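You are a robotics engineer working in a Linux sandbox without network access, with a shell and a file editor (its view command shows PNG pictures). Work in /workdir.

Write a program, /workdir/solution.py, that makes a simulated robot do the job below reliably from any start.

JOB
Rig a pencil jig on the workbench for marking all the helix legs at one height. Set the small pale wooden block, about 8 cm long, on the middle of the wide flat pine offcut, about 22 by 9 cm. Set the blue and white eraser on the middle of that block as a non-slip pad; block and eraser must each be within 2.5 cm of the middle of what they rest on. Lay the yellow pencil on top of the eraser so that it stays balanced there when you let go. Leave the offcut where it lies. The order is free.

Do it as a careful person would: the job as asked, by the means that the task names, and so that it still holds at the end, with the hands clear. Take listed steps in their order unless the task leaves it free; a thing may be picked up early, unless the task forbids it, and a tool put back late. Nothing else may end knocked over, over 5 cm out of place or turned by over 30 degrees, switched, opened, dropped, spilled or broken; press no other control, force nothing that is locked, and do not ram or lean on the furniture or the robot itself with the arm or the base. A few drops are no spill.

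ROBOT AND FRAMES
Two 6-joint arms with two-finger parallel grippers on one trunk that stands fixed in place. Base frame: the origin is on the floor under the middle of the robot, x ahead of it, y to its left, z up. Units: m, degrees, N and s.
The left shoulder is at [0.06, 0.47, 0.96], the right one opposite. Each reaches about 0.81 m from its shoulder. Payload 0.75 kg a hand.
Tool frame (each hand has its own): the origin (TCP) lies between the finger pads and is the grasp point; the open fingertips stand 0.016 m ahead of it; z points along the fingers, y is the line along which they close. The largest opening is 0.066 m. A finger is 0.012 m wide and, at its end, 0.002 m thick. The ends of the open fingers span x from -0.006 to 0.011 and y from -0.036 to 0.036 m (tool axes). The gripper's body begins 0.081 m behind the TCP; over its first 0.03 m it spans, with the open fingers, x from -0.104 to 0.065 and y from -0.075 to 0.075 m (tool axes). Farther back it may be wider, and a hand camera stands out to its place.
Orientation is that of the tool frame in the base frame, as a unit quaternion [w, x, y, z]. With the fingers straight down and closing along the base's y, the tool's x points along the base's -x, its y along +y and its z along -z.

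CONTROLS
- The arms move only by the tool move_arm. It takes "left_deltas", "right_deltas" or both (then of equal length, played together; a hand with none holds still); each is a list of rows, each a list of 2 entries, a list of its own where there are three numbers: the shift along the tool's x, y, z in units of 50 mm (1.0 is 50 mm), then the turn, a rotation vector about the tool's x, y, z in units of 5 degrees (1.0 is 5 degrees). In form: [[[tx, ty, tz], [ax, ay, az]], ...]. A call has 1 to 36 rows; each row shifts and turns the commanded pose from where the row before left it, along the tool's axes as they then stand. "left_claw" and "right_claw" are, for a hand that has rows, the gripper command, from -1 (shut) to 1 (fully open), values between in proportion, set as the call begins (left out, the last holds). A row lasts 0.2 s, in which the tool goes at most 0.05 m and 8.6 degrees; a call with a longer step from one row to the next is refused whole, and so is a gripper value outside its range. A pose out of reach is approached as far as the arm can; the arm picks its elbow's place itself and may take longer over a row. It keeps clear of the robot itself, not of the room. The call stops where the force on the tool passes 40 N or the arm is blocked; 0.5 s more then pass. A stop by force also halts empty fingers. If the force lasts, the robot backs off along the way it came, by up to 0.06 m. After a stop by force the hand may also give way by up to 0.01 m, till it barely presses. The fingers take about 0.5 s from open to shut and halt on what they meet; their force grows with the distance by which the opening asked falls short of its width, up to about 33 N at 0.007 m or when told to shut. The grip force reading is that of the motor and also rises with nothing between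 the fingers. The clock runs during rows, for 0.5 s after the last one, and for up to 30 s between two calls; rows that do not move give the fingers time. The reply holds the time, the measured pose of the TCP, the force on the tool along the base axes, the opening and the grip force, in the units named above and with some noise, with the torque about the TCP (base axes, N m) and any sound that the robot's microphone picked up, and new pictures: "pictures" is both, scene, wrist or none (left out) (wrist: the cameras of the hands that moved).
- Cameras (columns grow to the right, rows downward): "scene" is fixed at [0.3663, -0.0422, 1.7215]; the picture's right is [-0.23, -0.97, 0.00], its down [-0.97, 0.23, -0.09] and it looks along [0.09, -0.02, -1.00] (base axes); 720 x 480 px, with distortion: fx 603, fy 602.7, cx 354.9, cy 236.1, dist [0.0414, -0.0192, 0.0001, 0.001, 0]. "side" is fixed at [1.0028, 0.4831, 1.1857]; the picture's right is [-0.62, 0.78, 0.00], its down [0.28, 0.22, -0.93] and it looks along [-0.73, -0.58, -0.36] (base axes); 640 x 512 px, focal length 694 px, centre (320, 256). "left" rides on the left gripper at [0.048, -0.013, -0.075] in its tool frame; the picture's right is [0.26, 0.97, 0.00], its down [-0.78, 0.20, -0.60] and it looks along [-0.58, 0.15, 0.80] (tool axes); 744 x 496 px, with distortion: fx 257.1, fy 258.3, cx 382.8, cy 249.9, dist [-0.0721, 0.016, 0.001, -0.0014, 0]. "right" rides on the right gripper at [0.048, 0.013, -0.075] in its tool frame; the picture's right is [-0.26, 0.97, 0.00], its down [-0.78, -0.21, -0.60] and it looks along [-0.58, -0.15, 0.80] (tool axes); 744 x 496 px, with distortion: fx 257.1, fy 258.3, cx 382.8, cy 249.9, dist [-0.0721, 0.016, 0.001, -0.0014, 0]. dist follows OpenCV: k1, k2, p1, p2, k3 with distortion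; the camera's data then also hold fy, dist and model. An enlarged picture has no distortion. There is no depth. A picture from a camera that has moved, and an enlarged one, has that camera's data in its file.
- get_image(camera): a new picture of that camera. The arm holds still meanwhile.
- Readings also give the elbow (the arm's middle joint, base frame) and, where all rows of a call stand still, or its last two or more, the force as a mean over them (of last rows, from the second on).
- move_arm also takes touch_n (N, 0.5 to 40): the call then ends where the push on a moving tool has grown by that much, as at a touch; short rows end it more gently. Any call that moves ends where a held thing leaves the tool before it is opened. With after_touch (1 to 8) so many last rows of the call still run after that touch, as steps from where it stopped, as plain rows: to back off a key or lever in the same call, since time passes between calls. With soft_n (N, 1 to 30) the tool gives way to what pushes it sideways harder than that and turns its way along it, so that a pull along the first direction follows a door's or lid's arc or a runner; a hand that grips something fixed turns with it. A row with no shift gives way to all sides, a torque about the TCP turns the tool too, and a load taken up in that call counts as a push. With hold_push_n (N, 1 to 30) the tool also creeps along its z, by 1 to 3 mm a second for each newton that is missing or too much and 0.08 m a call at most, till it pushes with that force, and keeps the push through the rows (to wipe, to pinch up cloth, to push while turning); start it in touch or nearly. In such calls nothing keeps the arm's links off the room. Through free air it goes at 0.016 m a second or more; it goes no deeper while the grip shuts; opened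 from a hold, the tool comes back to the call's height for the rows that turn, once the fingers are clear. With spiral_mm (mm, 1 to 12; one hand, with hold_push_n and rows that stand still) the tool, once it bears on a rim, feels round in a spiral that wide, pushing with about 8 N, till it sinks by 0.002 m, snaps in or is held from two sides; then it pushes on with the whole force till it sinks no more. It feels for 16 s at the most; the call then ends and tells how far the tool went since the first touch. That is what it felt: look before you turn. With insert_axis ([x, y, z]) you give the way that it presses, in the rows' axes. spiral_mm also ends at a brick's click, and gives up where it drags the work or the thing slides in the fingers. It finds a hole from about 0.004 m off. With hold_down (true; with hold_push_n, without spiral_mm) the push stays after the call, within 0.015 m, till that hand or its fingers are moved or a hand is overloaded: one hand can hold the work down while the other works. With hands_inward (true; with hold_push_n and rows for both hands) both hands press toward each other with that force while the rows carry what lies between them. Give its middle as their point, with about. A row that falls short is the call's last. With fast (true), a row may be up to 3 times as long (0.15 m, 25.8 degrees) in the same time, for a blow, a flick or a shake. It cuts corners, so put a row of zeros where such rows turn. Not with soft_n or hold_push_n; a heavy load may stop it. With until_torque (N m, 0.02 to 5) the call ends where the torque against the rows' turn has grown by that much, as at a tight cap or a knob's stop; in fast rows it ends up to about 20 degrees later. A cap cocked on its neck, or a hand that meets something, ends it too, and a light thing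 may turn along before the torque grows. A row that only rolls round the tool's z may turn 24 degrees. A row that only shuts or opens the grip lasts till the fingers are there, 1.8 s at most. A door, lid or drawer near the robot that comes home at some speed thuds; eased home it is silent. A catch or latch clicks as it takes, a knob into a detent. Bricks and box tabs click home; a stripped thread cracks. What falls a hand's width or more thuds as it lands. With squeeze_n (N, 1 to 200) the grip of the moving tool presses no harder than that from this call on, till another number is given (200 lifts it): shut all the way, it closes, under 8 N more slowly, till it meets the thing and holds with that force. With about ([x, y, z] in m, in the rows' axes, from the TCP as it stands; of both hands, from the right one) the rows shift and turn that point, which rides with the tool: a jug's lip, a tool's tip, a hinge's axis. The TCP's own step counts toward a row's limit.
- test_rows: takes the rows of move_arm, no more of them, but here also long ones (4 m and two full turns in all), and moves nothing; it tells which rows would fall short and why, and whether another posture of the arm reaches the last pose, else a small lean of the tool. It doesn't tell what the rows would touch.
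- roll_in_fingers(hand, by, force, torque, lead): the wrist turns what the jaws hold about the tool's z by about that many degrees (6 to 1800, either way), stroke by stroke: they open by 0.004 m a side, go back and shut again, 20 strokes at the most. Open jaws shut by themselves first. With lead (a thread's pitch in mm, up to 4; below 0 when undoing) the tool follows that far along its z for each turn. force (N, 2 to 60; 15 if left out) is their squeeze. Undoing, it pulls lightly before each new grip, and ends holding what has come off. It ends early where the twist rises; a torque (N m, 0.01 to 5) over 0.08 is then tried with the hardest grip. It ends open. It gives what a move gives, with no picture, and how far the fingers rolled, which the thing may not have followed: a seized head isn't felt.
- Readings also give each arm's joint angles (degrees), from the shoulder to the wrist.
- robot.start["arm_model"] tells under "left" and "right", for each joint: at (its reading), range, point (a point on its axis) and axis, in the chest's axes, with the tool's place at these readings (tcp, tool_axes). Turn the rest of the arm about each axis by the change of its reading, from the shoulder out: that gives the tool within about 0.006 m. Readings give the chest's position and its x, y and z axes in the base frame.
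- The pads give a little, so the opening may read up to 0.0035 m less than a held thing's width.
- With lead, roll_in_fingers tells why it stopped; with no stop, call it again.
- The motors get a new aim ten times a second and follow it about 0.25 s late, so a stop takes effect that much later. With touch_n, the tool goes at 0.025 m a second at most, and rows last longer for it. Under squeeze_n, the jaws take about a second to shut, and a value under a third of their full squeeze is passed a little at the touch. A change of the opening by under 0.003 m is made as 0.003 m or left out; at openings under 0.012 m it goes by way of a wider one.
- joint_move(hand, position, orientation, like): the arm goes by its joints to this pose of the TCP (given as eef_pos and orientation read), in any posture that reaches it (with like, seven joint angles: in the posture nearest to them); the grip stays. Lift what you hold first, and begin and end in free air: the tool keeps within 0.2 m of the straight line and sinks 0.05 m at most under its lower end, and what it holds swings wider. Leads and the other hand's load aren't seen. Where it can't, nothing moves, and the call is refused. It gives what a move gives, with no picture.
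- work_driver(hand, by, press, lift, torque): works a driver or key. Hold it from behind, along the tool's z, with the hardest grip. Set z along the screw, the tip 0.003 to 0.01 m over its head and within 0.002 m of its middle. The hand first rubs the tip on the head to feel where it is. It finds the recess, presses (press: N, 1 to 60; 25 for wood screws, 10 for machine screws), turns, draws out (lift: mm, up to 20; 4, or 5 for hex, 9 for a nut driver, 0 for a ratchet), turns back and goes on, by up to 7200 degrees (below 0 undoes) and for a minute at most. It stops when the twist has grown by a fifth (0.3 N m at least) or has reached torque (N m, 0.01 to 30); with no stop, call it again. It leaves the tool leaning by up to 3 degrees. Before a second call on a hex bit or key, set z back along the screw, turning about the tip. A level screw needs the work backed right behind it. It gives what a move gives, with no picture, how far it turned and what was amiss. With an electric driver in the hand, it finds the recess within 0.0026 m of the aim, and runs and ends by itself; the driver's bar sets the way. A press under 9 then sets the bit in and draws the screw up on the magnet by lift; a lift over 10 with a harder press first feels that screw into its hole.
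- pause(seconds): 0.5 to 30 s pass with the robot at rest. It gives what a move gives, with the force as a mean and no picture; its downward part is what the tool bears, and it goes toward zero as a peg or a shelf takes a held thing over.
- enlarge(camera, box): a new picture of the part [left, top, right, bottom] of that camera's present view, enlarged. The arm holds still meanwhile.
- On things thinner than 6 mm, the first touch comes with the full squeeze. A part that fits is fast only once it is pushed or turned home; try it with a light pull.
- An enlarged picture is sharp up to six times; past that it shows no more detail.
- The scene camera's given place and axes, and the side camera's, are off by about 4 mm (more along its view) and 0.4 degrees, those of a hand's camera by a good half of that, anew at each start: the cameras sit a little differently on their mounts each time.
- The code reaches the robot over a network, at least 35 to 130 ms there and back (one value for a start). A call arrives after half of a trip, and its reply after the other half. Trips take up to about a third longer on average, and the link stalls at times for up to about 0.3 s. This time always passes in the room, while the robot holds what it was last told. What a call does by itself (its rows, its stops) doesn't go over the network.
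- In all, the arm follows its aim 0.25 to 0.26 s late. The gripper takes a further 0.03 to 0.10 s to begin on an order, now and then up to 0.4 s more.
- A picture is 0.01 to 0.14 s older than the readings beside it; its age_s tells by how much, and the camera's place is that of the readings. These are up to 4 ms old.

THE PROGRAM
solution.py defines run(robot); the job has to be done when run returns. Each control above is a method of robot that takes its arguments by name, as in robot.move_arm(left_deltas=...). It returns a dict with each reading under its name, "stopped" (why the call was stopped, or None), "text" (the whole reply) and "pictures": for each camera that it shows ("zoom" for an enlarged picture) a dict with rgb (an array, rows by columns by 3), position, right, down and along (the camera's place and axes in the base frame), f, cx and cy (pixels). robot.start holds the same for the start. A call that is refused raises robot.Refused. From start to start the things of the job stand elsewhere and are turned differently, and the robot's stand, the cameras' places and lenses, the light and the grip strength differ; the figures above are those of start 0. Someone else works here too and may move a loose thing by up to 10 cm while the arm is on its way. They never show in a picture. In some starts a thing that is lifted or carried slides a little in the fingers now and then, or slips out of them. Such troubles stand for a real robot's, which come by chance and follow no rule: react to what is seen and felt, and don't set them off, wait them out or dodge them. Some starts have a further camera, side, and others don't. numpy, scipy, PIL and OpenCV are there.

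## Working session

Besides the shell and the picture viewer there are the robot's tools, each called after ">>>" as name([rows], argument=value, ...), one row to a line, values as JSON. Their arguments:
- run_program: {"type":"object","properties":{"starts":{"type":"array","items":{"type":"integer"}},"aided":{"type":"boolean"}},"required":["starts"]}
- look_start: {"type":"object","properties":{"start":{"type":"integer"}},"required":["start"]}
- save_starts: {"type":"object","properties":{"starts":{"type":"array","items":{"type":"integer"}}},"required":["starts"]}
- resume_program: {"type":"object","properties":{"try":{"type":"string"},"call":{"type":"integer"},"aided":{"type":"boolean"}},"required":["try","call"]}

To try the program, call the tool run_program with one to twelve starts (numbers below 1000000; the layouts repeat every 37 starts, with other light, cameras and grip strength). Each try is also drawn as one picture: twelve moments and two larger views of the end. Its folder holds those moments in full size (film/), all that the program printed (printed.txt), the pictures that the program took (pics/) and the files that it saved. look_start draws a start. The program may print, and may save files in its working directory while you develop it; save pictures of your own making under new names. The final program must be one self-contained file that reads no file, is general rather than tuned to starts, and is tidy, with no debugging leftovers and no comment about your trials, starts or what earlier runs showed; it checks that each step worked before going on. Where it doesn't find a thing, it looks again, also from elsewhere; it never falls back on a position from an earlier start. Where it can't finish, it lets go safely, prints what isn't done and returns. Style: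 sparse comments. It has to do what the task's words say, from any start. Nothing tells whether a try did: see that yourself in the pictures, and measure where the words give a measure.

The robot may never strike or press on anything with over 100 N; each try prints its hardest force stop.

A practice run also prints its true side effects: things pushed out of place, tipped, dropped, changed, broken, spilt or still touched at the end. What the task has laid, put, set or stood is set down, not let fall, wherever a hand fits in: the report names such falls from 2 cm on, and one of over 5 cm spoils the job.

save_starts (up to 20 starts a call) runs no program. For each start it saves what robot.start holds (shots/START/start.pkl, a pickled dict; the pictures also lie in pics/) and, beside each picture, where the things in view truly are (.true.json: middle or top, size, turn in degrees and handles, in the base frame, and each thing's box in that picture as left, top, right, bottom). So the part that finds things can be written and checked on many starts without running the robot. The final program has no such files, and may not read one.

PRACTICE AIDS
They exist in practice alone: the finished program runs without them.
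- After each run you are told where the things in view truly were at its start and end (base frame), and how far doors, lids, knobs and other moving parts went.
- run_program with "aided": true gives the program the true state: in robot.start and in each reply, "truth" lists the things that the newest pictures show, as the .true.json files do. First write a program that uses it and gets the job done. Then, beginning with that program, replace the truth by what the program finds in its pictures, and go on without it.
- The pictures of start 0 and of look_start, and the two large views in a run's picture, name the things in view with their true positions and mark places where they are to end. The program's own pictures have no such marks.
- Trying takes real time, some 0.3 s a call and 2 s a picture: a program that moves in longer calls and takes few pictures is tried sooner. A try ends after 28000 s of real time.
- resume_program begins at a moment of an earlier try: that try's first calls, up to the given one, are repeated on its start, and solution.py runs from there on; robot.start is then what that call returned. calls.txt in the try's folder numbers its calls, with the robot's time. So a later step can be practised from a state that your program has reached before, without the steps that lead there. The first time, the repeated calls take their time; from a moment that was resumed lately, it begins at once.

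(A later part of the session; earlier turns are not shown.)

```bash
cd /workdir && cat src/20_survey.py src/30_arm.py
```

```text
# ---------------------------------------------------------------- finding the things

CELL = 0.002
SEEN, SEEN_ON_WOOD = 0.3, 0.42


def overhead(view, image, z, outside=0.0):
    """The picture laid out on a level plane, rows along x and columns along y."""
    return view.sample(image, view.project(plane_grid(CELL, z)), outside)


def cell_position(cells, z):
    cells = np.asarray(cells, float)
    return np.concatenate([cells * CELL + WORK_AREA[::2], np.full_like(cells[..., :1], z)], -1)


def patches(mask, z, bridge):
    """Middle, yaw, length and width of each patch of an overhead mask, largest first."""
    count, labels = cv2.connectedComponents(View.grown(mask, bridge).astype(np.uint8))
    found = [np.argwhere(mask & (labels == label)) for label in range(1, count)]
    for cells in sorted(found, key=len, reverse=True)[:6]:
        if len(cells) >= 20:
            middle, sides, yaw = cv2.minAreaRect(cells.astype(np.float32))
            yield cell_position(middle, z), yaw + 90 * (sides[1] > sides[0]), max(sides) * CELL, min(sides) * CELL


def pencil_guesses(view):
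    size = np.array(SIZES["pencil"])
    z = BENCH_Z + size[2] / 2
    for middle, yaw, length, width in patches(overhead(view, view.yellow, z) > 0.4, z, 4):
        if 0.06 < length < 0.2 and width < 0.02:
            missing = max(YELLOW_LENGTH - length, 0.0) / 2
            for shift in (0.0,) if missing < 0.006 else (0.0, -missing, missing):
                yield Thing("pencil", middle + shift * turn_z(yaw)[:, 0], yaw, size)


def eraser_guesses(view):
    flat = np.array(SIZES["eraser"])
    z = BENCH_Z + flat[2]
    for middle, yaw, length, width in patches(overhead(view, view.sleeve, z) > 0.4, z, 5):
        if 0.02 < length < 0.065 and width < 0.045:
            for size in (flat, flat[[0, 2, 1]]):
                for turned in yaw + np.array([0, 180] if length > 1.4 * width else [0, 90, 180, 270]):
                    yield Thing("eraser", middle - SLEEVE_SHIFT * turn_z(turned)[:, 0] - size[2] / 2 * UP, turned, size)


def wood_guesses(view, name, offcut, least):
    """The likeliest place for a pale top face of this thing's size that isn't part of something larger."""
    size = np.array(SIZES[name])
    z = BENCH_Z + size[2]
    colour = cv2.GaussianBlur(overhead(view, np.clip(view.colour[..., :2], -0.9, 0.9), z, -0.9), (0, 0), 1.2)
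    unseen = ~view.inside(view.project(plane_grid(CELL, z)))
    covered = View.grown(unseen | (overhead(view, view.hidden, z) > 0.1), 1)
    pale = (colour[..., 1] > 0.035) & (colour[..., 0] > -0.6) & ~covered
    foreign = pale & ~View.grown(covered, 2) | unseen
    filled = np.where(covered & ~unseen, 0.8, pale).astype(np.float32)
    if offcut:
        own = overhead(view, view.silhouette(offcut, 0.0), z) > 0.5
        foreign &= ~View.grown(own, 2)
        covered |= View.grown(own, 2) & View.grown(~own, 3)
    maps = np.dstack([*np.gradient(colour * 4, axis=(0, 1)), colour[..., 1], covered, filled, foreign]).astype(np.float32)
    centres = 2 * np.argwhere(cv2.blur(filled, (int(0.7 * size[1] / CELL),) * 2)[::2, ::2] > 0.7)
    if not len(centres):
        return

    def read(offsets):
        cells = centres + np.round(offsets[..., None, :2] / CELL).astype(int)
        return np.moveaxis(maps[np.clip(cells[..., 0], 0, len(maps) - 1), np.clip(cells[..., 1], 0, maps.shape[1] - 1)], -1, 0)

    outward = np.array([[1.0, 0, 0], [0, 1, 0], [-1, 0, 0], [0, -1, 0]])
    rim = (outward[:, None] + np.linspace(-0.8, 0.8, 6)[:, None] * np.roll(outward, 1, axis=0)[:, None]) * size / 2
    yaws, scores = np.linspace(0, 180, int(size[0] / 0.0036), endpoint=False), []
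    for yaw in yaws:
        points, normals = rim @ turn_z(yaw).T, (outward @ turn_z(yaw).T)[:, None]
        light_x, blue_x, light_y, blue_y, tint, hidden = read(points)[:6]
        nx, ny = -normals[..., :1], -normals[..., 1:2]
        likeness = edge_likeness(light_x * nx + light_y * ny, blue_x * nx + blue_y * ny, tint, PALE)
        sides = np.where(hidden, 0.1, likeness).mean(axis=1)
        inside, beyond = read(0.6 * points[:, ::2])[6].mean(axis=(0, 1)), read(points[:, 1:5] + 0.012 * normals)[7].mean(axis=1)
        scores.append((sides.mean(axis=0) + 0.5 * sides.min(axis=0)) * inside * (1 - 0.8 * beyond.max(axis=0)))
    turn, index = np.unravel_index(np.argmax(scores), np.shape(scores))
    log("  guess", name, round(float(np.max(scores)), 2))
    if np.max(scores) > least:
        yield Thing(name, cell_position(centres[index], z) - size[2] / 2 * UP, yaws[turn], size)


def rested(thing, eye, others):
    """A thing whose top face is seen, slid along the line of sight till the others or the bench bear it."""
    def on_level(z):
        top = np.r_[thing.centre[:2], thing.top]
        return top + (eye - top) * (z + thing.size[2] - top[2]) / (eye[2] - top[2]) - thing.size[2] / 2 * UP

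    for other in sorted(others, key=lambda other: -other.top):
        if other.name != "pencil" and other.distance(on_level(other.top), 2) < 0:
            return replace(thing, centre=on_level(other.top), pitch=0.0, rests_on=other.name)
    return replace(thing, centre=on_level(BENCH_Z), pitch=0.0, rests_on="bench")


def propped(thing, others):
    """The thing with one end raised, where it lies across the edge of something higher."""
    along = np.linspace(-0.5, 0.5, 41) * thing.size[0]
    line = thing.world(np.outer(along, [1, 0, 0]))
    floor = np.full(len(line), thing.foot)
    for other in others:
        if other.name != "pencil":
            floor = np.where(other.distance(line, 2) < -0.002, np.maximum(floor, other.top), floor)
    if floor.max() < thing.foot + 0.005:
        return thing
    slopes = np.linspace(-0.8, 0.8, 161)
    heights = (floor - np.outer(slopes, along)).max(axis=1)
    lowest = heights.argmin()
    return replace(thing, centre=thing.centre + (heights[lowest] - thing.foot) * UP,
                   pitch=np.degrees(np.arctan(slopes[lowest])), rests_on="an edge")


def sleeve_match(view, eraser):
    """How well the blue near an eraser agrees with where its sleeve would be, from 0 to 1."""
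    sleeve = view.silhouette(sleeve_of(eraser), -0.0005) & ~view.hidden
    blue = (view.blue > 0.3) & (view.red < -0.13) & view.silhouette(eraser, 0.015) & view.grown(view.sleeve, 2) & ~view.hidden
    return (sleeve & blue).sum() / max((sleeve | blue).sum(), 1)


def best_fit(view, guesses, below, expected=None):
    """The best fitting guess, set down on what lies below it; None if none is good enough."""
    best, found = -np.inf, None
    for guess in [*guesses, *filter(None, [expected])]:
        doubt = doubts([(0.005 if guess is expected else 0.003, 0.0, 4.0)])
        fit = Fit(view, [rested(guess, view.position, below)], doubt, screens=below).solve(tries=300)
        thing, merit = rested(fit.thing(), view.position, below), fit.quality() + (0.06 if guess is expected else 0.0)
        if thing.name == "eraser":
            merit += sleeve_match(view, fit.thing()) - 0.1 * thing.on_its_side
        least = SEEN_ON_WOOD if (thing.name, thing.rests_on) == ("block", "offcut") else SEEN
        ends = view.project(thing.world(np.outer([-0.4, 0.4], [thing.size[0], 0, 0])))
        log("  try", thing.name, guess is expected, thing.rests_on, round(fit.quality(), 2))
        if fit.quality() > least and merit > best and view.inside(ends).all():
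            best, found = merit, propped(thing, below)
    log("  find", found and found.name, round(best, 2))
    return found


def view_without(picture, *things):
    view = View(picture)
    for thing in filter(None, things):
        view.hide(view.silhouette(thing, 0.0005), 1)
    return view


def find_all(picture, known, expected, least=0.45):
    """The known things, completed by those that this picture shows."""
    things = dict(known)

    def find(name, view, guesses, supports):
        below = [supports[other] for other in list(SIZES)[:list(SIZES).index(name)] if supports.get(other)]
        return known.get(name) or best_fit(view, guesses, below, expected.get(name) if name != "pencil" else None)

    whole = View(picture)
    pencil = find("pencil", whole, pencil_guesses(whole), expected | known)
    under_pencil = view_without(picture, pencil)
    wood = view_without(picture, pencil, find("eraser", under_pencil, eraser_guesses(whole), expected | known))
    things["offcut"] = find("offcut", wood, wood_guesses(wood, "offcut", None, least), things)
    things["block"] = find("block", wood, wood_guesses(wood, "block", things["offcut"], least), things)
    things["eraser"] = find("eraser", under_pencil, eraser_guesses(whole), things)
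    things["pencil"] = find("pencil", whole, pencil_guesses(whole), things)
    return {name: thing for name, thing in things.items() if thing}


def front_edge(view):
    """The first overhead row that lies on the bench: the last one where the brightness rises all along y."""
    near = plane_grid(CELL, BENCH_Z)[:95]
    pixels = view.project(near)
    light = view.sample(view.light, pixels[:, view.inside(pixels).all(axis=0) & (np.abs(near[0, :, 1]) < 0.33)])
    return np.flatnonzero(np.median(light[3:] - light[:-3], axis=1) > 0.1).max(initial=0) + 1


def room_map(view, things):
    """A function that tells how far points are from the bench's edge and from clutter on it."""
    light, blue, red = (overhead(view, image, BENCH_Z, -9.0) for image in (view.light, view.blue, view.red))
    bare = (light > -0.8) & (np.abs(blue) < 0.12) & (np.abs(red) < 0.09)
    for thing in things.values():
        bare |= overhead(view, view.silhouette(thing, 0.004), BENCH_Z) > 0.5
    bare = ~View.grown(~View.grown(bare, 3), 3)
    bare[:front_edge(view)] = False
    room = cv2.distanceTransform(bare.astype(np.uint8), cv2.DIST_L2, 5) * CELL
    return lambda points: View.sample(room, (points[..., :2] - WORK_AREA[::2])[..., ::-1] / CELL)

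# ---------------------------------------------------------------- arms

UPPER_ARM, FOREARM, HAND = 0.3059, 0.300, 0.1997
SHOULDERS = {"left": np.array([0.06, 0.47, 0.96]), "right": np.array([0.06, -0.47, 0.96])}
TOOL_IN_WRIST = np.array([[0.0, 0.0, 1.0], [0.0, 1.0, 0.0], [-1.0, 0.0, 0.0]])
OPEN, CREEP, MOST_REACH = 0.066, 0.002, 0.587
FRICTION_N = 7.5


def tool_axes(heading, tilt):
    """Fingers closing level, leaning from straight down by tilt toward heading."""
    h, t = np.broadcast_arrays(np.radians(heading), np.radians(tilt))
    x = np.stack([-np.cos(t) * np.cos(h), -np.cos(t) * np.sin(h), -np.sin(t)], -1)
    y = np.stack([-np.sin(h), np.cos(h), 0 * h], -1)
    return np.stack([x, y, np.cross(x, y)], -1)


def joints(side, position, axes):
    """Joint angles (degrees) for a tool pose, and the wrist's distance from the shoulder."""
    wrist = position - HAND * axes[..., 2] - SHOULDERS[side]
    reach = np.linalg.norm(wrist, axis=-1)
    swing = np.arctan2(wrist[..., 1], wrist[..., 0])
    bend = np.arccos(np.clip((reach ** 2 - UPPER_ARM ** 2 - FOREARM ** 2) / (2 * UPPER_ARM * FOREARM), -1, 1))
    dip = -np.arcsin(wrist[..., 2] / reach) - np.arctan2(FOREARM * np.sin(bend), UPPER_ARM + FOREARM * np.cos(bend))
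    forearm = tool_axes(np.degrees(swing), 90 - np.degrees(dip + bend)) @ TOOL_IN_WRIST.T
    m = np.swapaxes(forearm, -1, -2) @ axes @ TOOL_IN_WRIST.T
    roll = np.arctan2(m[..., 1, 0], -m[..., 2, 0])
    pitch = np.arccos(np.clip(m[..., 0, 0], -1, 1))
    spin = np.arctan2(m[..., 0, 1], m[..., 0, 2])
    return np.degrees(np.stack([swing, dip, bend, roll, pitch, spin], -1)), reach


def tool_pose(side, q):
    upper = Rotation.from_euler("ZY", q[:2], degrees=True).as_matrix()
    forearm = Rotation.from_euler("ZY", [q[0], q[1] + q[2]], degrees=True).as_matrix()
    axes = forearm @ Rotation.from_euler("XYX", q[3:], degrees=True).as_matrix() @ TOOL_IN_WRIST
    return SHOULDERS[side] + UPPER_ARM * upper[:, 0] + FOREARM * forearm[:, 0] + HAND * axes[:, 2], axes


def heading_of(axes):
    return np.degrees(np.arctan2(-axes[0, 1], axes[1, 1]))


class Arm:
    """Drives one arm so that its readings, not just its aim, arrive at a pose.

    A joint's aim has to lead it by its sag, which is learnt on the way, plus or minus its friction.
    """

    def __init__(self, robot, side):
        self.robot, self.side = robot, side
        self.read(robot.start)
        self.aim = (self.position, self.axes)
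        self.sag = np.array([0.0, -0.7, 0.0, 0.0, 0.0, 0.0])
        self.holding = None

    def read(self, reply):
        self.reply = reply
        self.position = np.array(reply[self.side + "_eef_pos"], float)
        self.axes = Rotation.from_quat(np.roll(reply[self.side + "_orientation"], -1)).as_matrix()
        self.width, self.push = reply[self.side + "_grip_width"], reply[self.side + "_wrist_force"][2]
        self.q = joints(self.side, self.position, self.axes)[0]

    def lag(self):
        return joints(self.side, *self.aim)[0] - self.q

    def friction(self):
        span = np.linalg.norm((self.position - SHOULDERS[self.side])[:2])
        return np.array([0.16, 0.3 + 1.5 * span, 0.4, 0.15, 0.17, 0.12])

    def send(self, poses, rest=1, **options):
        """Moves the aim through these poses; False if the arm was stopped."""
        aims = [self.aim]
        for position, axes in poses + [(poses or aims)[-1]] * rest:
            shift, turn = position - aims[-1][0], Rotation.from_matrix(axes @ aims[-1][1].T).as_rotvec()
            count = int(max(np.linalg.norm(shift) / 0.048, np.degrees(np.linalg.norm(turn)) / 8.2)) + 1
            for _ in range(count):
                aims.append((aims[-1][0] + shift / count, Rotation.from_rotvec(turn / count).as_matrix() @ aims[-1][1]))
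        for first in range(0, len(aims) - 1, 36):
            part = aims[first:first + 37]
            rows = [[(axes.T @ (to - position) / 0.05).tolist(),
                     (Rotation.from_matrix(axes.T @ turned).as_rotvec(degrees=True) / 5).tolist()]
                    for (position, axes), (to, turned) in zip(part, part[1:])]
            self.read(self.robot.move_arm(**{self.side + "_deltas": rows}, **options))
            self.aim = part[-1]
            if self.reply["stopped"]:
                self.aim = tool_pose(self.side, self.q + self.sag)
                return False
        return True

    def line(self, position, axes, step):
        """Joint angles along a way that keeps the wrist within reach and a held thing level."""
        start, end = heading_of(self.axes), heading_of(axes)
        lean = turn_z(-start) @ self.axes
        change = Rotation.from_matrix(lean.T @ turn_z(-end) @ axes).as_rotvec()
        s = np.linspace(0, 1, 200)[:, None]
        frames = (Rotation.from_euler("z", start + s * (end - start), degrees=True)
                  * Rotation.from_matrix(lean) * Rotation.from_rotvec(s * change)).as_matrix()
        points = self.position + s * (position - self.position)
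        fingers = frames[:, :2, 2]
        points[:, :2] += HAND * (fingers - fingers[0] - s * (fingers[-1] - fingers[0]))
        q = joints(self.side, points, frames)[0]
        effort = np.maximum(np.linalg.norm(np.diff(points, axis=0), axis=1) / step,
                            np.abs(np.diff(q, axis=0)).max(axis=1) / 6)
        effort = np.maximum(effort, (abs(end - start) + np.degrees(np.linalg.norm(change))) / 199 / 5)
        done = np.r_[0, np.cumsum(effort)]
        marks = np.linspace(0, done[-1], int(done[-1]) + 2)[1:]
        return q[np.minimum(np.searchsorted(done, marks), 199)]

    def course(self, position, axes, step):
        """Aims along the way to a pose."""
        before, lead, poses = self.q, self.lag(), []
        for q in self.line(position, axes, step):
            wanted = self.sag + np.sign(q - before) * self.friction()
            lead = lead + (wanted - lead) * np.clip(np.abs(q - before) / 0.1, 0, 1)
            poses.append(tool_pose(self.side, q + lead))
            before = q
        return poses

    def within_reach(self, position, axes):
        inward = (SHOULDERS[self.side] - position + HAND * axes[:, 2]) * [1, 1, 0]
        excess = max(joints(self.side, position, axes)[1] - MOST_REACH, 0.0)
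        return position + excess * inward / np.linalg.norm(inward)

    def go(self, position, axes, step=0.025, tolerance=0.012):
        position = self.within_reach(position, axes)
        target, reach = joints(self.side, position, axes)
        closing_in = step <= 0.01 and position[2] < self.position[2]
        for _ in range(4):
            free = self.send(self.course(position, axes, step))
            self.check_hold()
            log("  go", self.side, "err", ((self.position - position) * 1000).round(1), "reach %.3f" % reach, "lag", self.lag().round(2), "sag", self.sag.round(2), self.reply[self.side + "_wrist_force"], self.width)
            if closing_in and self.position[2] > position[2] + 0.014:
                raise Retry(f"the {self.side} hand met something on its way down")
            if free and reach > 0.38:
                self.sag = np.clip(self.sag + 0.6 * (target - self.q), self.lag() - self.friction(), self.lag() + self.friction())
            if free and np.linalg.norm(position - self.position) < tolerance:
                return
            step = min(step, 0.01)
        raise Retry(f"the {self.side} arm doesn't get to its place")

    def grip(self, width, **options):
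        self.send([], rest=5, **{self.side + "_claw": float(np.clip(2 * width / OPEN - 1, -1, 1))}, **options)

    def check_hold(self):
        if self.holding and self.width < 0.4 * min(SIZES[self.holding][1:]):
            name, self.holding = self.holding, None
            raise Retry(f"the {name} isn't in the fingers")

    def lower(self, position, axes):
        """Creeps down toward position. Gives the height at which something bore the hand up, if any."""
        heights = [self.position[2]]
        for pose in self.course(position, axes, CREEP):
            free = self.send([pose], rest=0)
            self.check_hold()
            heights.append(self.position[2])
            log("  lower", ((self.position - position) * 1000).round(1), self.lag().round(2), self.reply[self.side + "_wrist_force"])
            travel, steps = heights[0] - heights[-1], 3 if self.push > FRICTION_N else 5
            stalled = len(heights) > steps and travel > 0.003 and heights[-1 - steps] - heights[-1] < 0.7 * CREEP
            if stalled or not free or (len(heights) - 1) * CREEP - travel > 0.014:
                return min(heights[max(-3, -len(heights))], heights[-1] + 0.001)
        return None

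    def relieve(self):
        """Takes most of the push off what the hand bears on, without lifting it."""
        self.send([(self.aim[0] + np.clip((self.push - FRICTION_N) / 1400, 0, 3 * CREEP) * UP, self.aim[1])])

    def ease(self, height):
        """Takes the push off what the hand bears on, and goes on till the hand is at this height."""
        q, friction = self.q, self.friction()
        lead = np.clip(self.lag(), self.sag - friction / 2, self.sag + friction / 2)
        lead[1] = self.sag[1] - 0.3 * friction[1]
        for _ in range(20):
            self.send([tool_pose(self.side, q + lead)], rest=0)
            self.check_hold()
            log("  ease %.1f" % ((self.position[2] - height) * 1000), self.lag().round(2), self.reply[self.side + "_wrist_force"])
            if self.position[2] > height - 0.0004:
                return
            lead[1] -= 0.13
```

```bash
cd /workdir && cat src/40_plan.py
```

```text
# ---------------------------------------------------------------- planning

TILTS = np.arange(10.0, 53.0, 3.0)
HEADINGS = np.arange(-135.0, 136.0, 7.5)
HOVER = 0.04
SKEW = {"block": 25.0, "eraser": 30.0, "pencil": 35.0}
RELAY_COST = 6.0
FINGERTIP = np.array([0.011, 0.0, 0.016])
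Grasp = namedtuple("Grasp", "side heading tilt depth opening")


def grasp_offset(heading, tilt, tip_height, name):
    """From the middle of a thing's underside to the TCP, with the fingertips tip_height above it."""
    h, t = np.broadcast_arrays(np.radians(heading), np.radians(tilt))
    rise = tip_height + 0.016 * np.cos(t) + 0.011 * np.sin(t)
    contact = min(SIZES[name][2] / 2, 0.012) + tip_height
    back = np.minimum((rise - contact) * np.tan(t), 0.016 * np.sin(t) - 0.0025 * np.cos(t))
    return np.stack([-back * np.cos(h), -back * np.sin(h), rise], -1)


def hand_points(opening):
    """Points on the outside of the fingers and the gripper's body, in the tool frame."""
    points = []
    for sign in (-1, 1):
        for back in (0.0, 0.012, 0.025, 0.04, 0.06, 0.08):
            for x in (-0.006 - 0.15 * back, 0.011 + 0.15 * back):
                for thick in (0.0, 0.003 + 0.4 * back):
                    points.append((x, sign * (opening / 2 + thick), 0.016 - back))
    points += [(x, y, z) for x in (-0.104, -0.04, 0.0, 0.04) for y in np.linspace(-0.075, 0.075, 7) for z in (-0.081,)]
    points += [(x, y, z) for x in (0.04, 0.065) for y in np.linspace(-0.075, 0.075, 7) for z in (-0.081, -0.111)]
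    return np.array(points)


def pose_cost(side, position, heading, tilt, opening, obstacles):
    """How awkward it is to have the hand there; infinite where it can't be done."""
    axes = tool_axes(heading, tilt)
    q, reach = joints(side, position + HOVER / 2 * UP, axes)
    roll, pitch, spin = np.abs(q[..., 3]), q[..., 4], np.abs(q[..., 5])
    cost = (np.maximum(reach - 0.54, 0) / 0.02) ** 2 + (np.maximum(30 - pitch, 0) / 12) ** 2
    cost += (roll / 60) ** 2 + (np.maximum(spin - 90, 0) / 40) ** 2
    cost[(reach > 0.585) | (reach < 0.25) | (roll > 85) | (pitch < 12) | (pitch > 115) | (spin > 150)] = np.inf
    usable = np.isfinite(cost)
    if obstacles and usable.any():
        shape = cost.shape
        points = (np.broadcast_to(position, shape + (3,))[usable][:, None]
                  + hand_points(opening) @ np.swapaxes(np.broadcast_to(axes, shape + (3, 3))[usable], 1, 2))
        gap = np.min([thing.distance(points).min(axis=1) for thing in obstacles], axis=0)
        cost[usable] += np.where(gap < 0.001, np.inf, (np.maximum(0.012 - gap, 0) / 0.004) ** 2)
    return cost


def grips(name):
    """Ways to hold a thing: fingertip height over its underside, opening and cost."""
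    return {"block": [(0.010, 0.066, 0.0), (0.017, 0.062, 0.7), (0.024, 0.060, 2.0)],
            "eraser": [(0.002, 0.056, 0.0), (0.002, 0.042, 1.0), (0.002, 0.034, 3.0)],
            "pencil": [(0.0005, 0.036, 0.0), (0.0005, 0.022, 1.5)]}[name]


def tilt_cost(tilt):
    return ((tilt - 22) / 16) ** 2 + (np.maximum(tilt - 43, 0) / 5) ** 2


def clearance(points, things):
    return min((thing.distance(points, 2).min() for thing in things), default=np.inf)


def sweep_cost(thing, skews, obstacles):
    """The fingers turn a thing that they take askew; it needs room for that."""
    cost = (skews / SKEW[thing.name] * 2.2) ** 2
    for i, skew in enumerate(skews):
        if skew and clearance(replace(thing, yaw=thing.yaw + skew).rim(), obstacles) < 0.003:
            cost[i] += 4
    return cost


class Planner:
    """Chooses arm, lean and heading for moving one thing onto its base, by way of the bench if need be.

    With no base, the thing is only laid aside on the bench.
    """

    def __init__(self, things, name, base, room):
        self.name, self.things, self.room = name, things, room
        self.thing, self.base, self.aside = things[name], things[base or "offcut"], base is None
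        self.others = [thing for key, thing in things.items() if key != name]
        self.around = [other for other in self.others if other.top > self.thing.foot + 0.002]
        self.relays = None

    def stack_cost(self, yaw):
        """How well the things still to come can be laid along a thing that lies at this yaw."""
        if self.name == "pencil":
            return np.zeros_like(yaw)
        heading, tilt = HEADINGS[:, None], TILTS[None]
        spot = self.base.centre * [1, 1, 0] + (BENCH_Z + 0.069) * UP + grasp_offset(heading, tilt, 0.0, "pencil")
        best = np.inf
        for side in SIDES:
            cost = (pose_cost(side, spot, heading, tilt, OPEN, []) + tilt_cost(tilt)).min(axis=1)
            if "pencil" in self.things:
                reach = np.linalg.norm((self.things["pencil"].centre - SHOULDERS[side])[:2])
                cost += RELAY_COST * (reach > 0.69)
            best = np.minimum(best, (cost + self.crossing_cost("pencil", HEADINGS - yaw[:, None])).min(axis=1))
        return np.minimum(best, 30.0) * (1.0 if self.name == "eraser" else 0.6)

    @staticmethod
    def crossing_cost(name, angle):
        return {"block": 0.5, "eraser": 4.0, "pencil": 30.0}[name] * np.abs(np.sin(np.radians(angle))) ** 2.5

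    def final_costs(self, side, tilts, tip_height):
        """Cost of setting the thing on its base, by heading and tilt."""
        heading, tilt = HEADINGS[:, None], tilts[None]
        spot = np.r_[self.base.centre[:2], self.base.top] + grasp_offset(heading, tilt, tip_height, self.name)
        others = [thing for thing in self.others if thing.top > self.base.top + 0.002 and not self.aside]
        return (pose_cost(side, spot, heading, tilt, OPEN, others)
                + (self.crossing_cost(self.name, HEADINGS - self.base.yaw) + self.stack_cost(HEADINGS))[:, None])

    def free_spots(self):
        """Bare places on the bench, as rows of x, y and heading, with a cost for being cramped."""
        x, y, heading = np.meshgrid(np.arange(0.43, 0.68, 0.02), np.arange(-0.3, 0.31, 0.02), HEADINGS[::2])
        spots = np.c_[x.ravel(), y.ravel(), heading.ravel()]
        length, width, _ = SIZES[self.name]
        outline = np.array([(u * length, v * width, 0) for u in np.linspace(-0.5, 0.5, 9) for v in (-0.5, 0.5)])
        points = outline @ np.swapaxes(Rotation.from_euler("z", spots[:, 2:], degrees=True).as_matrix(), 1, 2)
        points += spots[:, None] * [1, 1, 0]
        far_ends = np.maximum(np.abs(outline[:, 0]) - 0.03, 0)
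        gap = np.min([thing.distance(points, 2) for thing in self.others], axis=0) + 0.1 * far_ends
        gap = np.minimum(gap, self.room(points) - 0.008 + 0.4 * far_ends).min(axis=1)
        roomy = gap > 0.018
        return spots[roomy], (np.maximum(0.04 - gap[roomy], 0) / 0.012) ** 2

    def spot_costs(self, side, spots, tilts, tip_height):
        heading, tilt = spots[:, 2:], tilts[None]
        position = (spots * [1, 1, 0] + BENCH_Z * UP)[:, None] + grasp_offset(heading, tilt, tip_height, self.name)
        return pose_cost(side, position, heading, tilt, grips(self.name)[0][1], self.others)

    def relay_spots(self):
        """Free spots, each with the cost of bringing the thing from there to its base."""
        if self.relays is None:
            spots, cramped = self.free_spots()
            tip_height, tilts, onward = grips(self.name)[0][0], TILTS[::2], np.full(len(spots), np.inf)
            for side in SIDES:
                final = self.final_costs(side, tilts, tip_height).min(axis=0) + tilt_cost(tilts)
                good = np.isfinite(final)
                for flip in (0, 180) if good.any() else ():
                    turned = np.c_[spots[:, :2], wrap(spots[:, 2] + flip)]
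                    costs = self.spot_costs(side, turned, tilts[good], tip_height) + final[good]
                    onward = np.minimum(onward, costs.min(axis=1))
            self.relays = spots, np.minimum(onward, 100.0) + cramped + RELAY_COST
        return self.relays

    def destination(self, side, tilt, tip_height):
        """Where to go with the thing in hand: cost, middle of its underside, heading, and whether final."""
        tilts = np.array([tilt])
        final = self.final_costs(side, tilts, tip_height)[:, 0]
        best = (np.inf if self.aside else final.min(), np.r_[self.base.centre[:2], self.base.top], HEADINGS[final.argmin()], True)
        if best[0] > RELAY_COST:
            spots, onward = self.relay_spots()
            keep = onward <= min(best[0], onward.min(initial=np.inf) + 15)
            if not np.isfinite(self.spot_costs(side, spots[keep], tilts, tip_height)).any():
                keep = onward < best[0]
            costs = self.spot_costs(side, spots[keep], tilts, tip_height)[:, 0] + onward[keep]
            if len(costs) and costs.min() < best[0]:
                x, y, heading = spots[keep][costs.argmin()]
                best = (costs.min(), np.array([x, y, BENCH_Z]), heading, False)
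        return best

    def grasp(self, failed):
        """The best grasp, unlike those that have failed if there is a choice; None if there is none."""
        thing = self.thing
        skews = np.linspace(-1, 1, 11) * SKEW[self.name]
        turning = np.tile(sweep_cost(thing, skews, self.around), 2)[:, None]
        heading, tilt = wrap(thing.yaw + np.r_[skews, skews + 180])[:, None], TILTS[None]
        if self.name == "pencil":
            # Leaning fingers touch it with a corner only, which doesn't turn it.
            turning = turning * (1 + (tilt / 22) ** 3)
        options = []
        for side in SIDES:
            tried = sum((old.side == side) * (np.abs(old.tilt - tilt) < 5) for old in failed)
            for tip_height, opening, extra in grips(self.name):
                spot = np.r_[thing.centre[:2], thing.foot] + grasp_offset(heading, tilt, tip_height, self.name)
                costs = pose_cost(side, spot, heading, tilt, opening, self.around)
                costs += turning + tilt_cost(tilt) + extra + 0.3 * tried ** 3
                costs[np.abs(heading[:, 0]) > 150] = np.inf
                options += [(costs[i, j], Grasp(side, heading[i, 0], TILTS[j], tip_height, opening))
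                            for j, i in enumerate(costs.argmin(axis=0)) if np.isfinite(costs[i, j])]
        best, onward = (np.inf, None), {}
        for cost, grasp in sorted(options):
            key = (grasp.side, grasp.tilt)
            if cost < best[0] and key not in onward:
                onward[key] = self.destination(grasp.side, grasp.tilt, grasp.depth)[0]
                best = min(best, (cost + onward[key], grasp), key=lambda option: option[0])
        log("  cost", best[0])
        return best[1]

    def shift_cost(self, shift):
        """How poorly the thing would lie for being taken, once drawn along by this shift."""
        thing, moved = self.thing, replace(self.thing, centre=self.thing.centre + shift)
        least = min(clearance(thing.rim(), self.around), 0.003) - 0.002
        if min(clearance(thing.rim() + part * shift, self.around) for part in (0.25, 0.5, 1.0)) < least:
            return 50.0
        fingers = moved.world(np.array([[0, -1, 0], [0, 1, 0]]) * (thing.size[1] / 2 + 0.01))
        room = min(clearance(fingers, self.around), self.room(moved.rim()).min())
        reach = min(np.linalg.norm((moved.centre - shoulder)[:2]) for shoulder in SHOULDERS.values())
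        falls = thing.rests_on in self.things and self.things[thing.rests_on].distance(moved.centre, 2) > -0.005
        return ((max(0.025 - room, 0) / 0.008) ** 2 + (max(reach - 0.55, 0) / 0.05) ** 2
                + 8 * falls + np.linalg.norm(shift) / 0.03)

    def drag(self):
        """How to draw the thing into the open, or tip it flat, with shut fingers on its top: touch and shift."""
        thing = self.thing
        turns = (90, 270) if thing.on_its_side else range(0, 360, 30)
        shift = min((length * turn_z(thing.yaw + turn)[:, 0] for turn in turns for length in (0.03, 0.06)), key=self.shift_cost)
        heading, tilt = HEADINGS[:, None], TILTS[None]
        spot = thing.centre + thing.size[2] / 2 * UP - tool_axes(heading, tilt) @ FINGERTIP
        shrunk = [replace(other, size=other.size - 0.008) for other in self.around]
        costs = np.array([pose_cost(side, spot, heading, tilt, 0.0, shrunk) + pose_cost(side, spot + shift, heading, tilt, 0.0, [])
                          for side in SIDES]) + tilt_cost(tilt)
        if not np.isfinite(costs.min()):
            raise Retry(f"there is no way to get at the {self.name}")
        side, i, j = np.unravel_index(costs.argmin(), costs.shape)
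        return Grasp(SIDES[side], HEADINGS[i], TILTS[j], thing.size[2], 0.0), shift
```

```bash
cd /workdir && cat src/50_job.py; cat dev/build.py dev/debug_tail.py dev/scenarios.py dev/trouble_tail.py
```

```text
# ---------------------------------------------------------------- the job

TRAVEL_Z = 0.95
SQUEEZE = 20.0
MOST_MOVES = 16


class Sight:
    """Follows from look to look where the things lie as one arm's readings would have it."""

    def __init__(self, robot, arm, things):
        self.robot, self.arm, self.things = robot, arm, things
        self.covariance = doubts([(0.002, 0.001, 2.5) if thing.rests_on != "an edge" else (0.004, 0.006, 5.0)
                                  for thing in things], camera=(3.5, 0.009))
        self.mean = np.zeros(len(self.covariance))
        self.fit = None

    def take_last(self):
        """The last thing leaves the bench with the hand, which is about to change its posture."""
        self.things, self.mean = self.things[:-1], self.mean[:-4] * 0.7
        self.covariance = self.covariance[:-4, :-4] + doubts([(0.0, 0.0, 0.0)] * len(self.things), camera=(2.5, 0.006))

    def look(self, name=None, least=0.33, held=None):
        """Takes a picture; raises Retry if it shows that the named thing isn't in its place."""
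        view = View(self.robot.get_image(camera=self.arm.side)["pictures"][self.arm.side])
        view.hide_fingers()
        if held and held.name == "pencil":
            view.hide(view.silhouette(replace(held, size=held.size * [0.9, 1, 1]), 0.008) & (view.blue < -0.25), 3)
        elif held:
            view.hide(view.silhouette(held, 0.004), 3)
        covariance = self.covariance + doubts([(0.0007, 0.0003, 0.7)] * len(self.things), camera=(0.6, 0.0015))
        self.fit = Fit(view, self.things, covariance, self.mean, self.arm.position).solve(tries=2000)
        self.mean, self.covariance = self.fit.values(), self.fit.covariance()
        log_look(self, name)
        if name is None:
            return None
        index = [thing.name for thing in self.things].index(name)
        if self.fit.quality(index) < least:
            raise Retry(f"the {name} isn't where it should be", lost=name)
        return self.fit.thing(index)

    def located_picture(self):
        """A picture with its camera's pose set right by the things that are known."""
        if self.things:
            self.look()
        picture = dict(self.robot.get_image(camera=self.arm.side)["pictures"][self.arm.side])
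        turn, pivot = Rotation.from_rotvec(self.mean[:3]).as_matrix(), self.arm.position
        picture["position"] = (picture["position"] - pivot - self.mean[3:6]) @ turn + pivot
        picture.update({axis: picture[axis] @ turn for axis in ("right", "down", "along")})
        return picture


def in_place(thing, base, leeway):
    along, across, _ = np.abs(base.local(thing.centre))
    if thing.rests_on != base.name or thing.on_its_side:
        return False
    if thing.name == "pencil":
        return along < base.size[0] / 2 - 0.002 and across < base.size[1] / 2 - 0.001
    return np.hypot(along, across) < leeway and across < min(base.size[1] / 2 - 0.003, 0.7 * leeway + 0.01 * (thing.name == "block"))


class Job:
    def __init__(self, robot):
        self.robot = robot
        self.arms = {side: Arm(robot, side) for side in SIDES}
        self.things, self.room, self.overview = {}, None, None
        self.failed = {name: [] for name in SIZES}
        self.placings = dict.fromkeys(SIZES, 0)
        self.way_back, self.refuted = None, None
        self.vain_searches = 0

    def park(self, arm):
        place = np.array([0.33, np.sign(SHOULDERS[arm.side][1]) * 0.52, 1.0])
        if np.linalg.norm(arm.position - place) > 0.04:
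            if arm.position[2] < TRAVEL_Z - 0.02:
                arm.go(np.r_[arm.position[:2], TRAVEL_Z], arm.axes, 0.015, tolerance=0.02)
            arm.go(place, tool_axes(0, 10), 0.04, tolerance=0.03)

    def withdraw(self):
        """Puts back what a hand still holds, and takes both arms out of the scene camera's view."""
        for arm in self.arms.values():
            if arm.holding:
                start, axes, level = self.way_back
                arm.go(np.r_[arm.position[:2], level], arm.axes, 0.012)
                arm.go(np.r_[start[:2], level], axes)
                arm.go(start + 0.02 * UP, axes, 0.01)
                self.release(arm, start, axes)
        for arm in self.arms.values():
            self.park(arm)

    def close_up(self, centre, radius):
        corners = self.overview.project(centre + radius * np.array([[1, 1, 0], [1, -1, 0], [-1, 1, 0], [-1, -1, 0]]))
        box = np.clip([corners.min(axis=0), corners.max(axis=0)], 0, self.overview.shape[::-1])
        return self.robot.enlarge(camera="scene", box=box.ravel().astype(int).tolist())["pictures"]["zoom"]

    def search(self, things):
        """Looks for missing things with each hand from above the bench, and gives those that it finds."""
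        found = dict(things)
        for arm in self.arms.values():
            for y in (0.7, 0.25):
                if len(found) < len(SIZES):
                    arm.go(np.array([0.47, y * SHOULDERS[arm.side][1], 1.0]), tool_axes(0, 10), 0.04, tolerance=0.03)
                    picture = Sight(self.robot, arm, list(found.values())).located_picture()
                    found = find_all(picture, found, self.things, least=0.7)
            self.park(arm)
        return {name: thing for name, thing in found.items() if name not in things}

    def overhead_survey(self, known):
        picture = self.robot.get_image(camera="scene")["pictures"]["scene"]
        self.overview, things = View(picture), find_all(picture, known, self.things)
        sure = known | {name: thing for name, thing in things.items()
                        if thing.rests_on == self.things.get(name, thing).rests_on == "bench"}
        if "offcut" in things and len(sure) < len(SIZES):
            things |= find_all(self.close_up(things["offcut"].centre + 0.04 * UP, 0.11), sure, self.things)
        return things

    def survey(self):
        things, wrong, self.refuted = self.overhead_survey({}), self.refuted, None
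        # What shows again where a close look didn't find it lies lower than it seems, or is something else.
        if wrong and wrong.name in things and np.linalg.norm(things[wrong.name].centre - wrong.centre) < 0.004:
            thing = things.pop(wrong.name)
            if thing.rests_on in things:
                lower = [other for other in things.values() if other.top < thing.foot - 0.005]
                things[thing.name] = rested(thing, self.overview.position, lower)
        log_forget(things)
        if len(things) < len(SIZES):
            things = self.overhead_survey(self.search(things))
        log_survey(things)
        if len(things) < len(SIZES):
            self.vain_searches += 1
            raise Retry("can't see the " + " and the ".join(name for name in SIZES if name not in things))
        self.things, self.room = things, room_map(self.overview, things)

    def unfinished(self):
        """Steps still to do. A thing is held to a closer measure while it is easy to set right."""
        steps = []
        for name, base in STEPS:
            loaded = any(thing.rests_on == name for thing in self.things.values())
            leeway = 0.022 if loaded or self.placings[name] > 1 else 0.015
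            if not {name, base} <= set(self.things) or not in_place(self.things[name], self.things[base], leeway):
                steps.append((name, base))
        return steps

    def next_move(self):
        """The thing to move, and its base, or None if it only has to be laid aside for now."""
        name, base = self.unfinished()[0]
        support = self.things[base]
        landing = replace(self.things[name], centre=support.centre, yaw=support.yaw)
        for later in list(SIZES)[list(SIZES).index(name) + 1:]:
            thing = self.things[later]
            if (clearance(thing.rim(), [self.things[name]]) < 0.002
                    or thing.top > support.top - 0.002 and clearance(thing.rim(), [landing]) < 0.02):
                name, base = later, None
        thing = self.things[name]
        return name, None if thing.rests_on == "an edge" or thing.on_its_side else base

    def approach(self, arm, sight, thing, grasp, offset):
        """Brings the hand, look by look, to just above its place on the thing, and gives that pose."""
        def pose(seen):
            heading = grasp.heading + (seen.yaw - thing.yaw if grasp.opening else 0.0)
            return np.r_[seen.centre[:2], seen.foot] + offset(heading), tool_axes(heading, grasp.tilt)

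        goal, axes = pose(thing)
        arm.grip(grasp.opening)
        arm.go(np.r_[goal[:2] - 0.02 * turn_z(grasp.heading)[:2, 0], max(goal[2] + 0.09, TRAVEL_Z - 0.02)], axes, 0.04)
        for height in (0.05, 0.025, 0.01):
            goal, axes = pose(sight.look(thing.name))
            arm.go(goal + height * UP, axes, 0.01 if height > 0.02 else 0.005)
        return pose(sight.look(thing.name))

    def pick(self, arm, sight, thing, grasp):
        goal, axes = self.approach(arm, sight, thing, grasp,
                                   lambda heading: grasp_offset(heading, grasp.tilt, grasp.depth, thing.name))
        tips = thing.centre + np.outer([-0.5, 0.5], axes[:, 1]) * grasp.opening
        floor = thing.rests_on == "bench" or thing.rests_on in self.things and clearance(tips, [self.things[thing.rests_on]]) < -0.003
        if thing.name == "block":
            beyond = 0.0
        else:
            beyond = 0.018 if floor else 0.003 if thing.rests_on == "an edge" else -0.001
        contact = arm.lower(goal - beyond * UP, axes)
        log("  contact", contact and round((contact - goal[2] + grasp.depth) * 1000, 1))
        if contact is not None and contact > goal[2] + 0.008:
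            raise Retry(f"the fingers met something above the {thing.name}")
        if thing.name == "pencil":
            arm.relieve()
        elif contact is not None:
            arm.ease(contact + 0.002)
        del self.things[thing.name]
        arm.grip(0.0, squeeze_n=SQUEEZE)
        log("  grip", arm.width, ((arm.position - goal) * 1000).round(1))
        if not -0.005 < arm.width - thing.size[1] < (-0.0002 if thing.name == "pencil" else 0.003):
            arm.grip(grasp.opening)
            raise Retry(f"the fingers didn't shut on the {thing.name}")
        arm.holding = thing.name

    def release(self, arm, goal, axes, highest=np.inf):
        """Sets the held thing down by touch, and opens once the fingertips no longer press on anything."""
        contact = arm.lower(goal - 0.025 * UP, axes)
        log("  contact", contact and round((contact - goal[2]) * 1000, 1))
        if contact is None or not -0.012 < contact - goal[2] < highest:
            raise Retry(f"the {arm.holding} doesn't come to rest where it should")
        arm.ease(contact + 0.0013)
        log("  release", ((arm.position - goal) * 1000).round(1))
        log_truth(self.robot, arm)
        arm.holding = None
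        arm.grip(arm.width + 0.017)
        arm.go(arm.position + 0.035 * UP, axes, 0.007)

    def pencil_slide(self, heading, height):
        """From the eraser's middle to the held pencil's, along the pencil, as the scene camera sees its ends."""
        pencil = Thing("pencil", self.things["eraser"].centre + height * UP, heading, np.array(SIZES["pencil"]))
        view = View(self.close_up(pencil.centre, 0.11))
        view.hide_fingers()
        fit = Fit(view, [pencil], doubts([(0.007, 0.0, 3.0)])).solve(tries=300)
        log_slide(fit, pencil, self)
        slide = pencil.local(fit.thing().centre)[0]
        return pencil.axes[:, 0] * (slide if fit.quality() > SEEN and abs(slide) > 0.004 else 0.0)

    def transfer(self, planner, grasp):
        thing, name, arm = planner.thing, planner.name, self.arms[grasp.side]
        _, spot, heading, final = planner.destination(grasp.side, grasp.tilt, grasp.depth)
        log("PLAN", name, grasp.side, "heading %.0f skew %.0f tilt %.0f" % (grasp.heading, wrap(grasp.heading - thing.yaw, 180), grasp.tilt), grasp.opening, "->", spot, heading, final, "cross %.0f" % wrap(heading - planner.base.yaw, 180))
        base = planner.base.name if final else None
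        sight = Sight(self.robot, arm, planner.others + [thing])
        self.pick(arm, sight, thing, grasp)
        sight.take_last()

        offset, axes = grasp_offset(heading, grasp.tilt, grasp.depth, name), tool_axes(heading, grasp.tilt)
        level = max(max(other.top for other in planner.others) + 0.035, spot[2] + HOVER, thing.foot + 0.03) + offset[2]
        self.way_back = arm.position, arm.axes, level
        arm.go(np.r_[arm.position[:2], level], arm.axes, 0.012)
        arm.go(np.r_[(spot + offset)[:2], level + 0.005], axes)
        for height in (0.025, 0.012):
            now = heading_of(arm.axes)
            middle = arm.position - grasp_offset(now, grasp.tilt, grasp.depth, name) + thing.size[2] / 2 * UP
            seen = sight.look(base, 0.12, Thing(name, middle, now, thing.size))
            goal = (np.r_[seen.centre[:2], seen.top] if final else sight.fit.as_read(spot)) + offset
            if base == "eraser" and height < 0.02:
                goal -= self.pencil_slide(heading, arm.position[2] - goal[2] + 0.01)
            arm.go(goal + height * UP, axes, 0.008 if height > 0.02 else 0.004)
        self.release(arm, goal, axes, 0.015 if final else np.inf)
        self.placings[name] += final
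        yaw = heading + 180 * (abs(wrap(thing.yaw - grasp.heading)) > 90)
        self.things[name] = Thing(name, spot + thing.size[2] / 2 * UP, yaw, thing.size, rests_on=base or "bench")
        log_placed(self.things, name)

    def drag(self, planner):
        touch, shift = planner.drag()
        thing, arm = planner.thing, self.arms[touch.side]
        log("PLAN drag", thing.name, touch, shift)
        goal, axes = self.approach(arm, Sight(self.robot, arm, planner.others + [thing]), thing, touch,
                                   lambda heading: touch.depth * UP - tool_axes(heading, touch.tilt) @ FINGERTIP)
        del self.things[thing.name]
        contact = arm.lower(goal - 0.018 * UP, axes)
        log("  contact", contact and round((contact - goal[2]) * 1000, 1))
        if contact is None:
            raise Retry(f"the fingers didn't meet the {thing.name}")
        arm.send(arm.course(arm.within_reach(arm.position + shift - 0.01 * UP, axes), axes, 0.003))
        log("  dragged", ((arm.position - goal - shift) * 1000).round(1), arm.reply[arm.side + "_wrist_force"])

    def advance(self):
        name, base = self.next_move()
        planner = Planner(self.things, name, base, self.room)
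        thing = planner.thing
        grasp = None if thing.on_its_side and thing.rests_on == "bench" else planner.grasp(self.failed[name])
        if grasp is None:
            self.drag(planner)
        else:
            self.failed[name].append(grasp)
            self.transfer(planner, grasp)
        self.failed[name].clear()

    def let_go(self):
        """Sets down what is still held right where the hand is."""
        for arm in self.arms.values():
            if arm.holding:
                with suppress(Retry, self.robot.Refused):
                    arm.lower(np.r_[arm.position[:2], BENCH_Z - 0.01], arm.axes)
                arm.holding = None
                arm.grip(OPEN)
        with suppress(Retry, self.robot.Refused):
            self.withdraw()

    def run(self):
        for moves in range(MOST_MOVES + 1):
            try:
                self.withdraw()
                self.survey()
                if not self.unfinished():
                    print("The jig is rigged.")
                    return
                if moves < MOST_MOVES:
                    self.advance()
            except (Retry, self.robot.Refused) as trouble:
                print(f"Trouble: {trouble}.")
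                self.refuted = self.things.pop(getattr(trouble, "lost", None), None)
                if self.vain_searches > 2:
                    break
        self.let_go()
        print("Not done, or not seen to be done: " + ", ".join(f"{name} on the {base}" for name, base in self.unfinished() or STEPS) + ".")


def run(robot):
    Job(robot).run()
import glob,sys,re
src=''.join(open(f).read() for f in sorted(glob.glob('/workdir/src/*.py')))
if sys.argv[1]=='final': src=re.sub(r'(?m)^ +log(_\w+)?\(.*\n','',src)
else: src+=open('/workdir/dev/debug_tail.py').read()
if sys.argv[1]=='trouble': src+=''.join(open('/workdir/dev/'+f+'.py').read() for f in ('layouts','scenarios','trouble_tail'))
compile(src,'solution.py','exec')
open('/workdir/solution.py','w').write(src);print(len(src.split('\n')),'lines')

import pickle as _pickle
np.set_printoptions(suppress=True, precision=4, linewidth=220)
_NOW = [0.0, 0]
_TRUTH = {}
_REC = []
def log(*a): print("[%d %.0f]" % (_NOW[1], _NOW[0]), *a)
def _truth(things):
    th = {}
    for t in things or []:
        n = {'pine offcut': 'offcut', 'riser block': 'block', 'eraser': 'eraser', 'pencil': 'pencil'}.get(t['name'])
        if n and not (n == 'pencil' and t['size'][0] < 0.17 and t['centre'][0] > 0.75): th[n] = t
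    return th
def log_survey(things):
    out = []
    for n, t in things.items():
        e = ((t.centre - _TRUTH[n]['centre']) * 1000).round().astype(int).tolist() if n in _TRUTH else ''
        out.append(f"{n} {t.centre.round(3)} {t.yaw:.0f} on {t.rests_on} {e}")
    log("SURVEY", " | ".join(out))
def log_look(sight, name):
    f = sight.fit; v = f.values(); arm = sight.arm
    _REC[-1]['fit'] = dict(pixels=f.pixels(f.state[None])[0] if len(f.points) else [], prior=f.pixels(0 * f.state[None])[0] if len(f.points) else [], hidden=np.packbits(f.view.hidden),
                           things=[vars(t) for t in f.things], mean=f.mean, spread=f.spread, pivot=f.pivot, values=v, name=name, holding=arm.holding)
    held = ''
    if arm.holding in _TRUTH:
        t = _TRUTH[arm.holding]; held = f"held {(turn_z(heading_of(arm.axes)).T @ (np.array(t['centre']) - arm.position) * 1000).round(1)} {np.round(t['size'], 3)}"
    log("LOOK", name, "rot", np.degrees(v[:3]).round(1), "t", (v[3:6] * 1000).round(1), " ".join(f"{t.name[:3]} {f.quality(i):.2f}" for i, t in enumerate(f.things)), held)
def log_truth(robot, arm):
    if 'truth' in robot.start:
        robot.get_image(camera=arm.side)
        if arm.holding in _TRUTH: log("  true before release", arm.holding, _TRUTH[arm.holding]['centre'], _TRUTH[arm.holding]['size'])
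def log_slide(fit, pencil, job):
    t = ''
    if 'pencil' in _TRUTH and 'eraser' in _TRUTH: t = (turn_z(pencil.yaw).T @ (np.array(_TRUTH['pencil']['centre']) - _TRUTH['eraser']['centre']) * 1000).round(1)
    _REC[-1]['slide'] = dict(pencil=vars(pencil), true=t)
    log("SLIDE", (pencil.local(fit.thing().centre) * 1000).round(1), "q %.2f" % fit.quality(), "true", t)
def log_forget(things):
    pass
def log_placed(things, name):
    if name in _TRUTH and 'offcut' in _TRUTH:
        e = (things[name].centre - things['offcut'].centre) - (np.array(_TRUTH[name]['centre']) - _TRUTH['offcut']['centre'])
        log("PLACED", name, "err", (e * 1000).round(1), "yaw %.1f" % wrap(things[name].yaw - _TRUTH[name]['yaw'], 180))
class Recorder:
    def __init__(self, robot):
        self._r = robot; self.start = robot.start; self.Refused = robot.Refused
    def __getattr__(self, name):
        f = getattr(self._r, name)
        def call(**kw):
            r = f(**kw)
            _NOW[:] = r.get('time', _NOW[0]), _NOW[1] + 1
            e = {k: v for k, v in r.items() if k not in ('pictures', 'text')}
            e['pictures'] = {c: {k: v for k, v in p.items() if k != 'rgb'} for c, p in (r.get('pictures') or {}).items()}
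            e['call'] = name; e['kw'] = kw
            if e['pictures']: _TRUTH.clear(); _TRUTH.update(_truth(r.get('truth')))
            if r.get('stopped'): log("STOPPED", r['stopped'])
            for line in r.get('text', '').split('\n'):
                if any(w in line.lower() for w in ('sound', 'hear', 'thud', 'microph', 'short')): log("TEXT", line)
            _REC.append(e)
            return r
        return call
_run = run
_print = print
import sys as _sys
_LOG = []
def print(*a):
    line = " ".join(str(x) for x in a); _LOG.append(line)
    if not line.startswith("[") or any(w in line for w in ("STOPPED", "TEXT")): _print(line)
def run(robot):
    try: _run(Recorder(robot))
    finally:
        _pickle.dump(_REC, open('log.pkl', 'wb')); open('log.txt', 'w').write("\n".join(_LOG) + "\n")
_SCENARIOS = {
 0: [('block', 'near', (0, 40, 12))],
 1: [('block', 'near', (45, 10, 30))],
 2: [('block', 'carry', 0.3), ('eraser', 'near', (0, -20, 6))],
 3: [('eraser', 'near', (40, 0, 10))],
 4: [('pencil', 'near', (0, -14, 8))],
 5: [('eraser', 'near', (0, 19, 6)), ('pencil', 'carry', 0.85)],
 6: [('pencil', 'near', (-50, 4, 12))],
 7: [('eraser', 'carry', 0.9)],
 29: [], 23: [],
}

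_TODO = []
_go, _release, _search = Arm.go, Job.release, Job.search
def _due(name, kind):
    for s in _TODO:
        if s[0] == name and s[1] == kind:
            _TODO.remove(s); log("FORCED", s); return s
def _drop(arm):
    arm.grip(OPEN); arm.go = arm.go
    name, arm.holding = arm.holding, None
    _go(arm, arm.position + 0.04 * UP, arm.axes, 0.01)
    raise Retry(f"forced drop of the {name}")
def go(self, position, axes, step=0.025, tolerance=0.012):
    s = step == 0.025 and self.holding and _due(self.holding, 'carry')
    if s:
        _go(self, self.position + s[2] * (position - self.position), tool_axes(heading_of(self.axes) + s[2] * (heading_of(axes) - heading_of(self.axes)), np.degrees(np.arccos(-axes[2, 2]))))
        _drop(self)
    return _go(self, position, axes, step, tolerance)
def release(self, arm, goal, axes, highest=np.inf):
    s = np.isfinite(highest) and _due(arm.holding, 'near')
    if s:
        _go(arm, goal + turn_z(heading_of(axes)) @ np.array(s[2]) / 1000, axes, 0.005)
        _drop(arm)
    return _release(self, arm, goal, axes, highest)
Arm.go, Job.release = go, release
_SURVEYS = [0]
def log_forget(things):
    _SURVEYS[0] += 1
    for s in list(_TODO):
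        if s[1] == 'forget' and s[2] == _SURVEYS[0]:
            _TODO.remove(s); log("FORCED", s); things.pop(s[0], None)
def search(self, things):
    found = _search(self, things); log("SEARCHED", list(found)); log_survey(found); return found
Job.search = search
_run2 = run
def run(robot):
    t = _truth(robot.start['truth'])['offcut']
    k = min(_LAYOUTS, key=lambda k: np.linalg.norm(np.array(_LAYOUTS[k][:2]) - t['centre'][:2]) + abs(wrap(_LAYOUTS[k][2] - t['yaw'])) / 1000)
    _TODO[:] = _SCENARIOS.get(k, []); log("LAYOUT", k, _TODO)
    _run2(robot)
```

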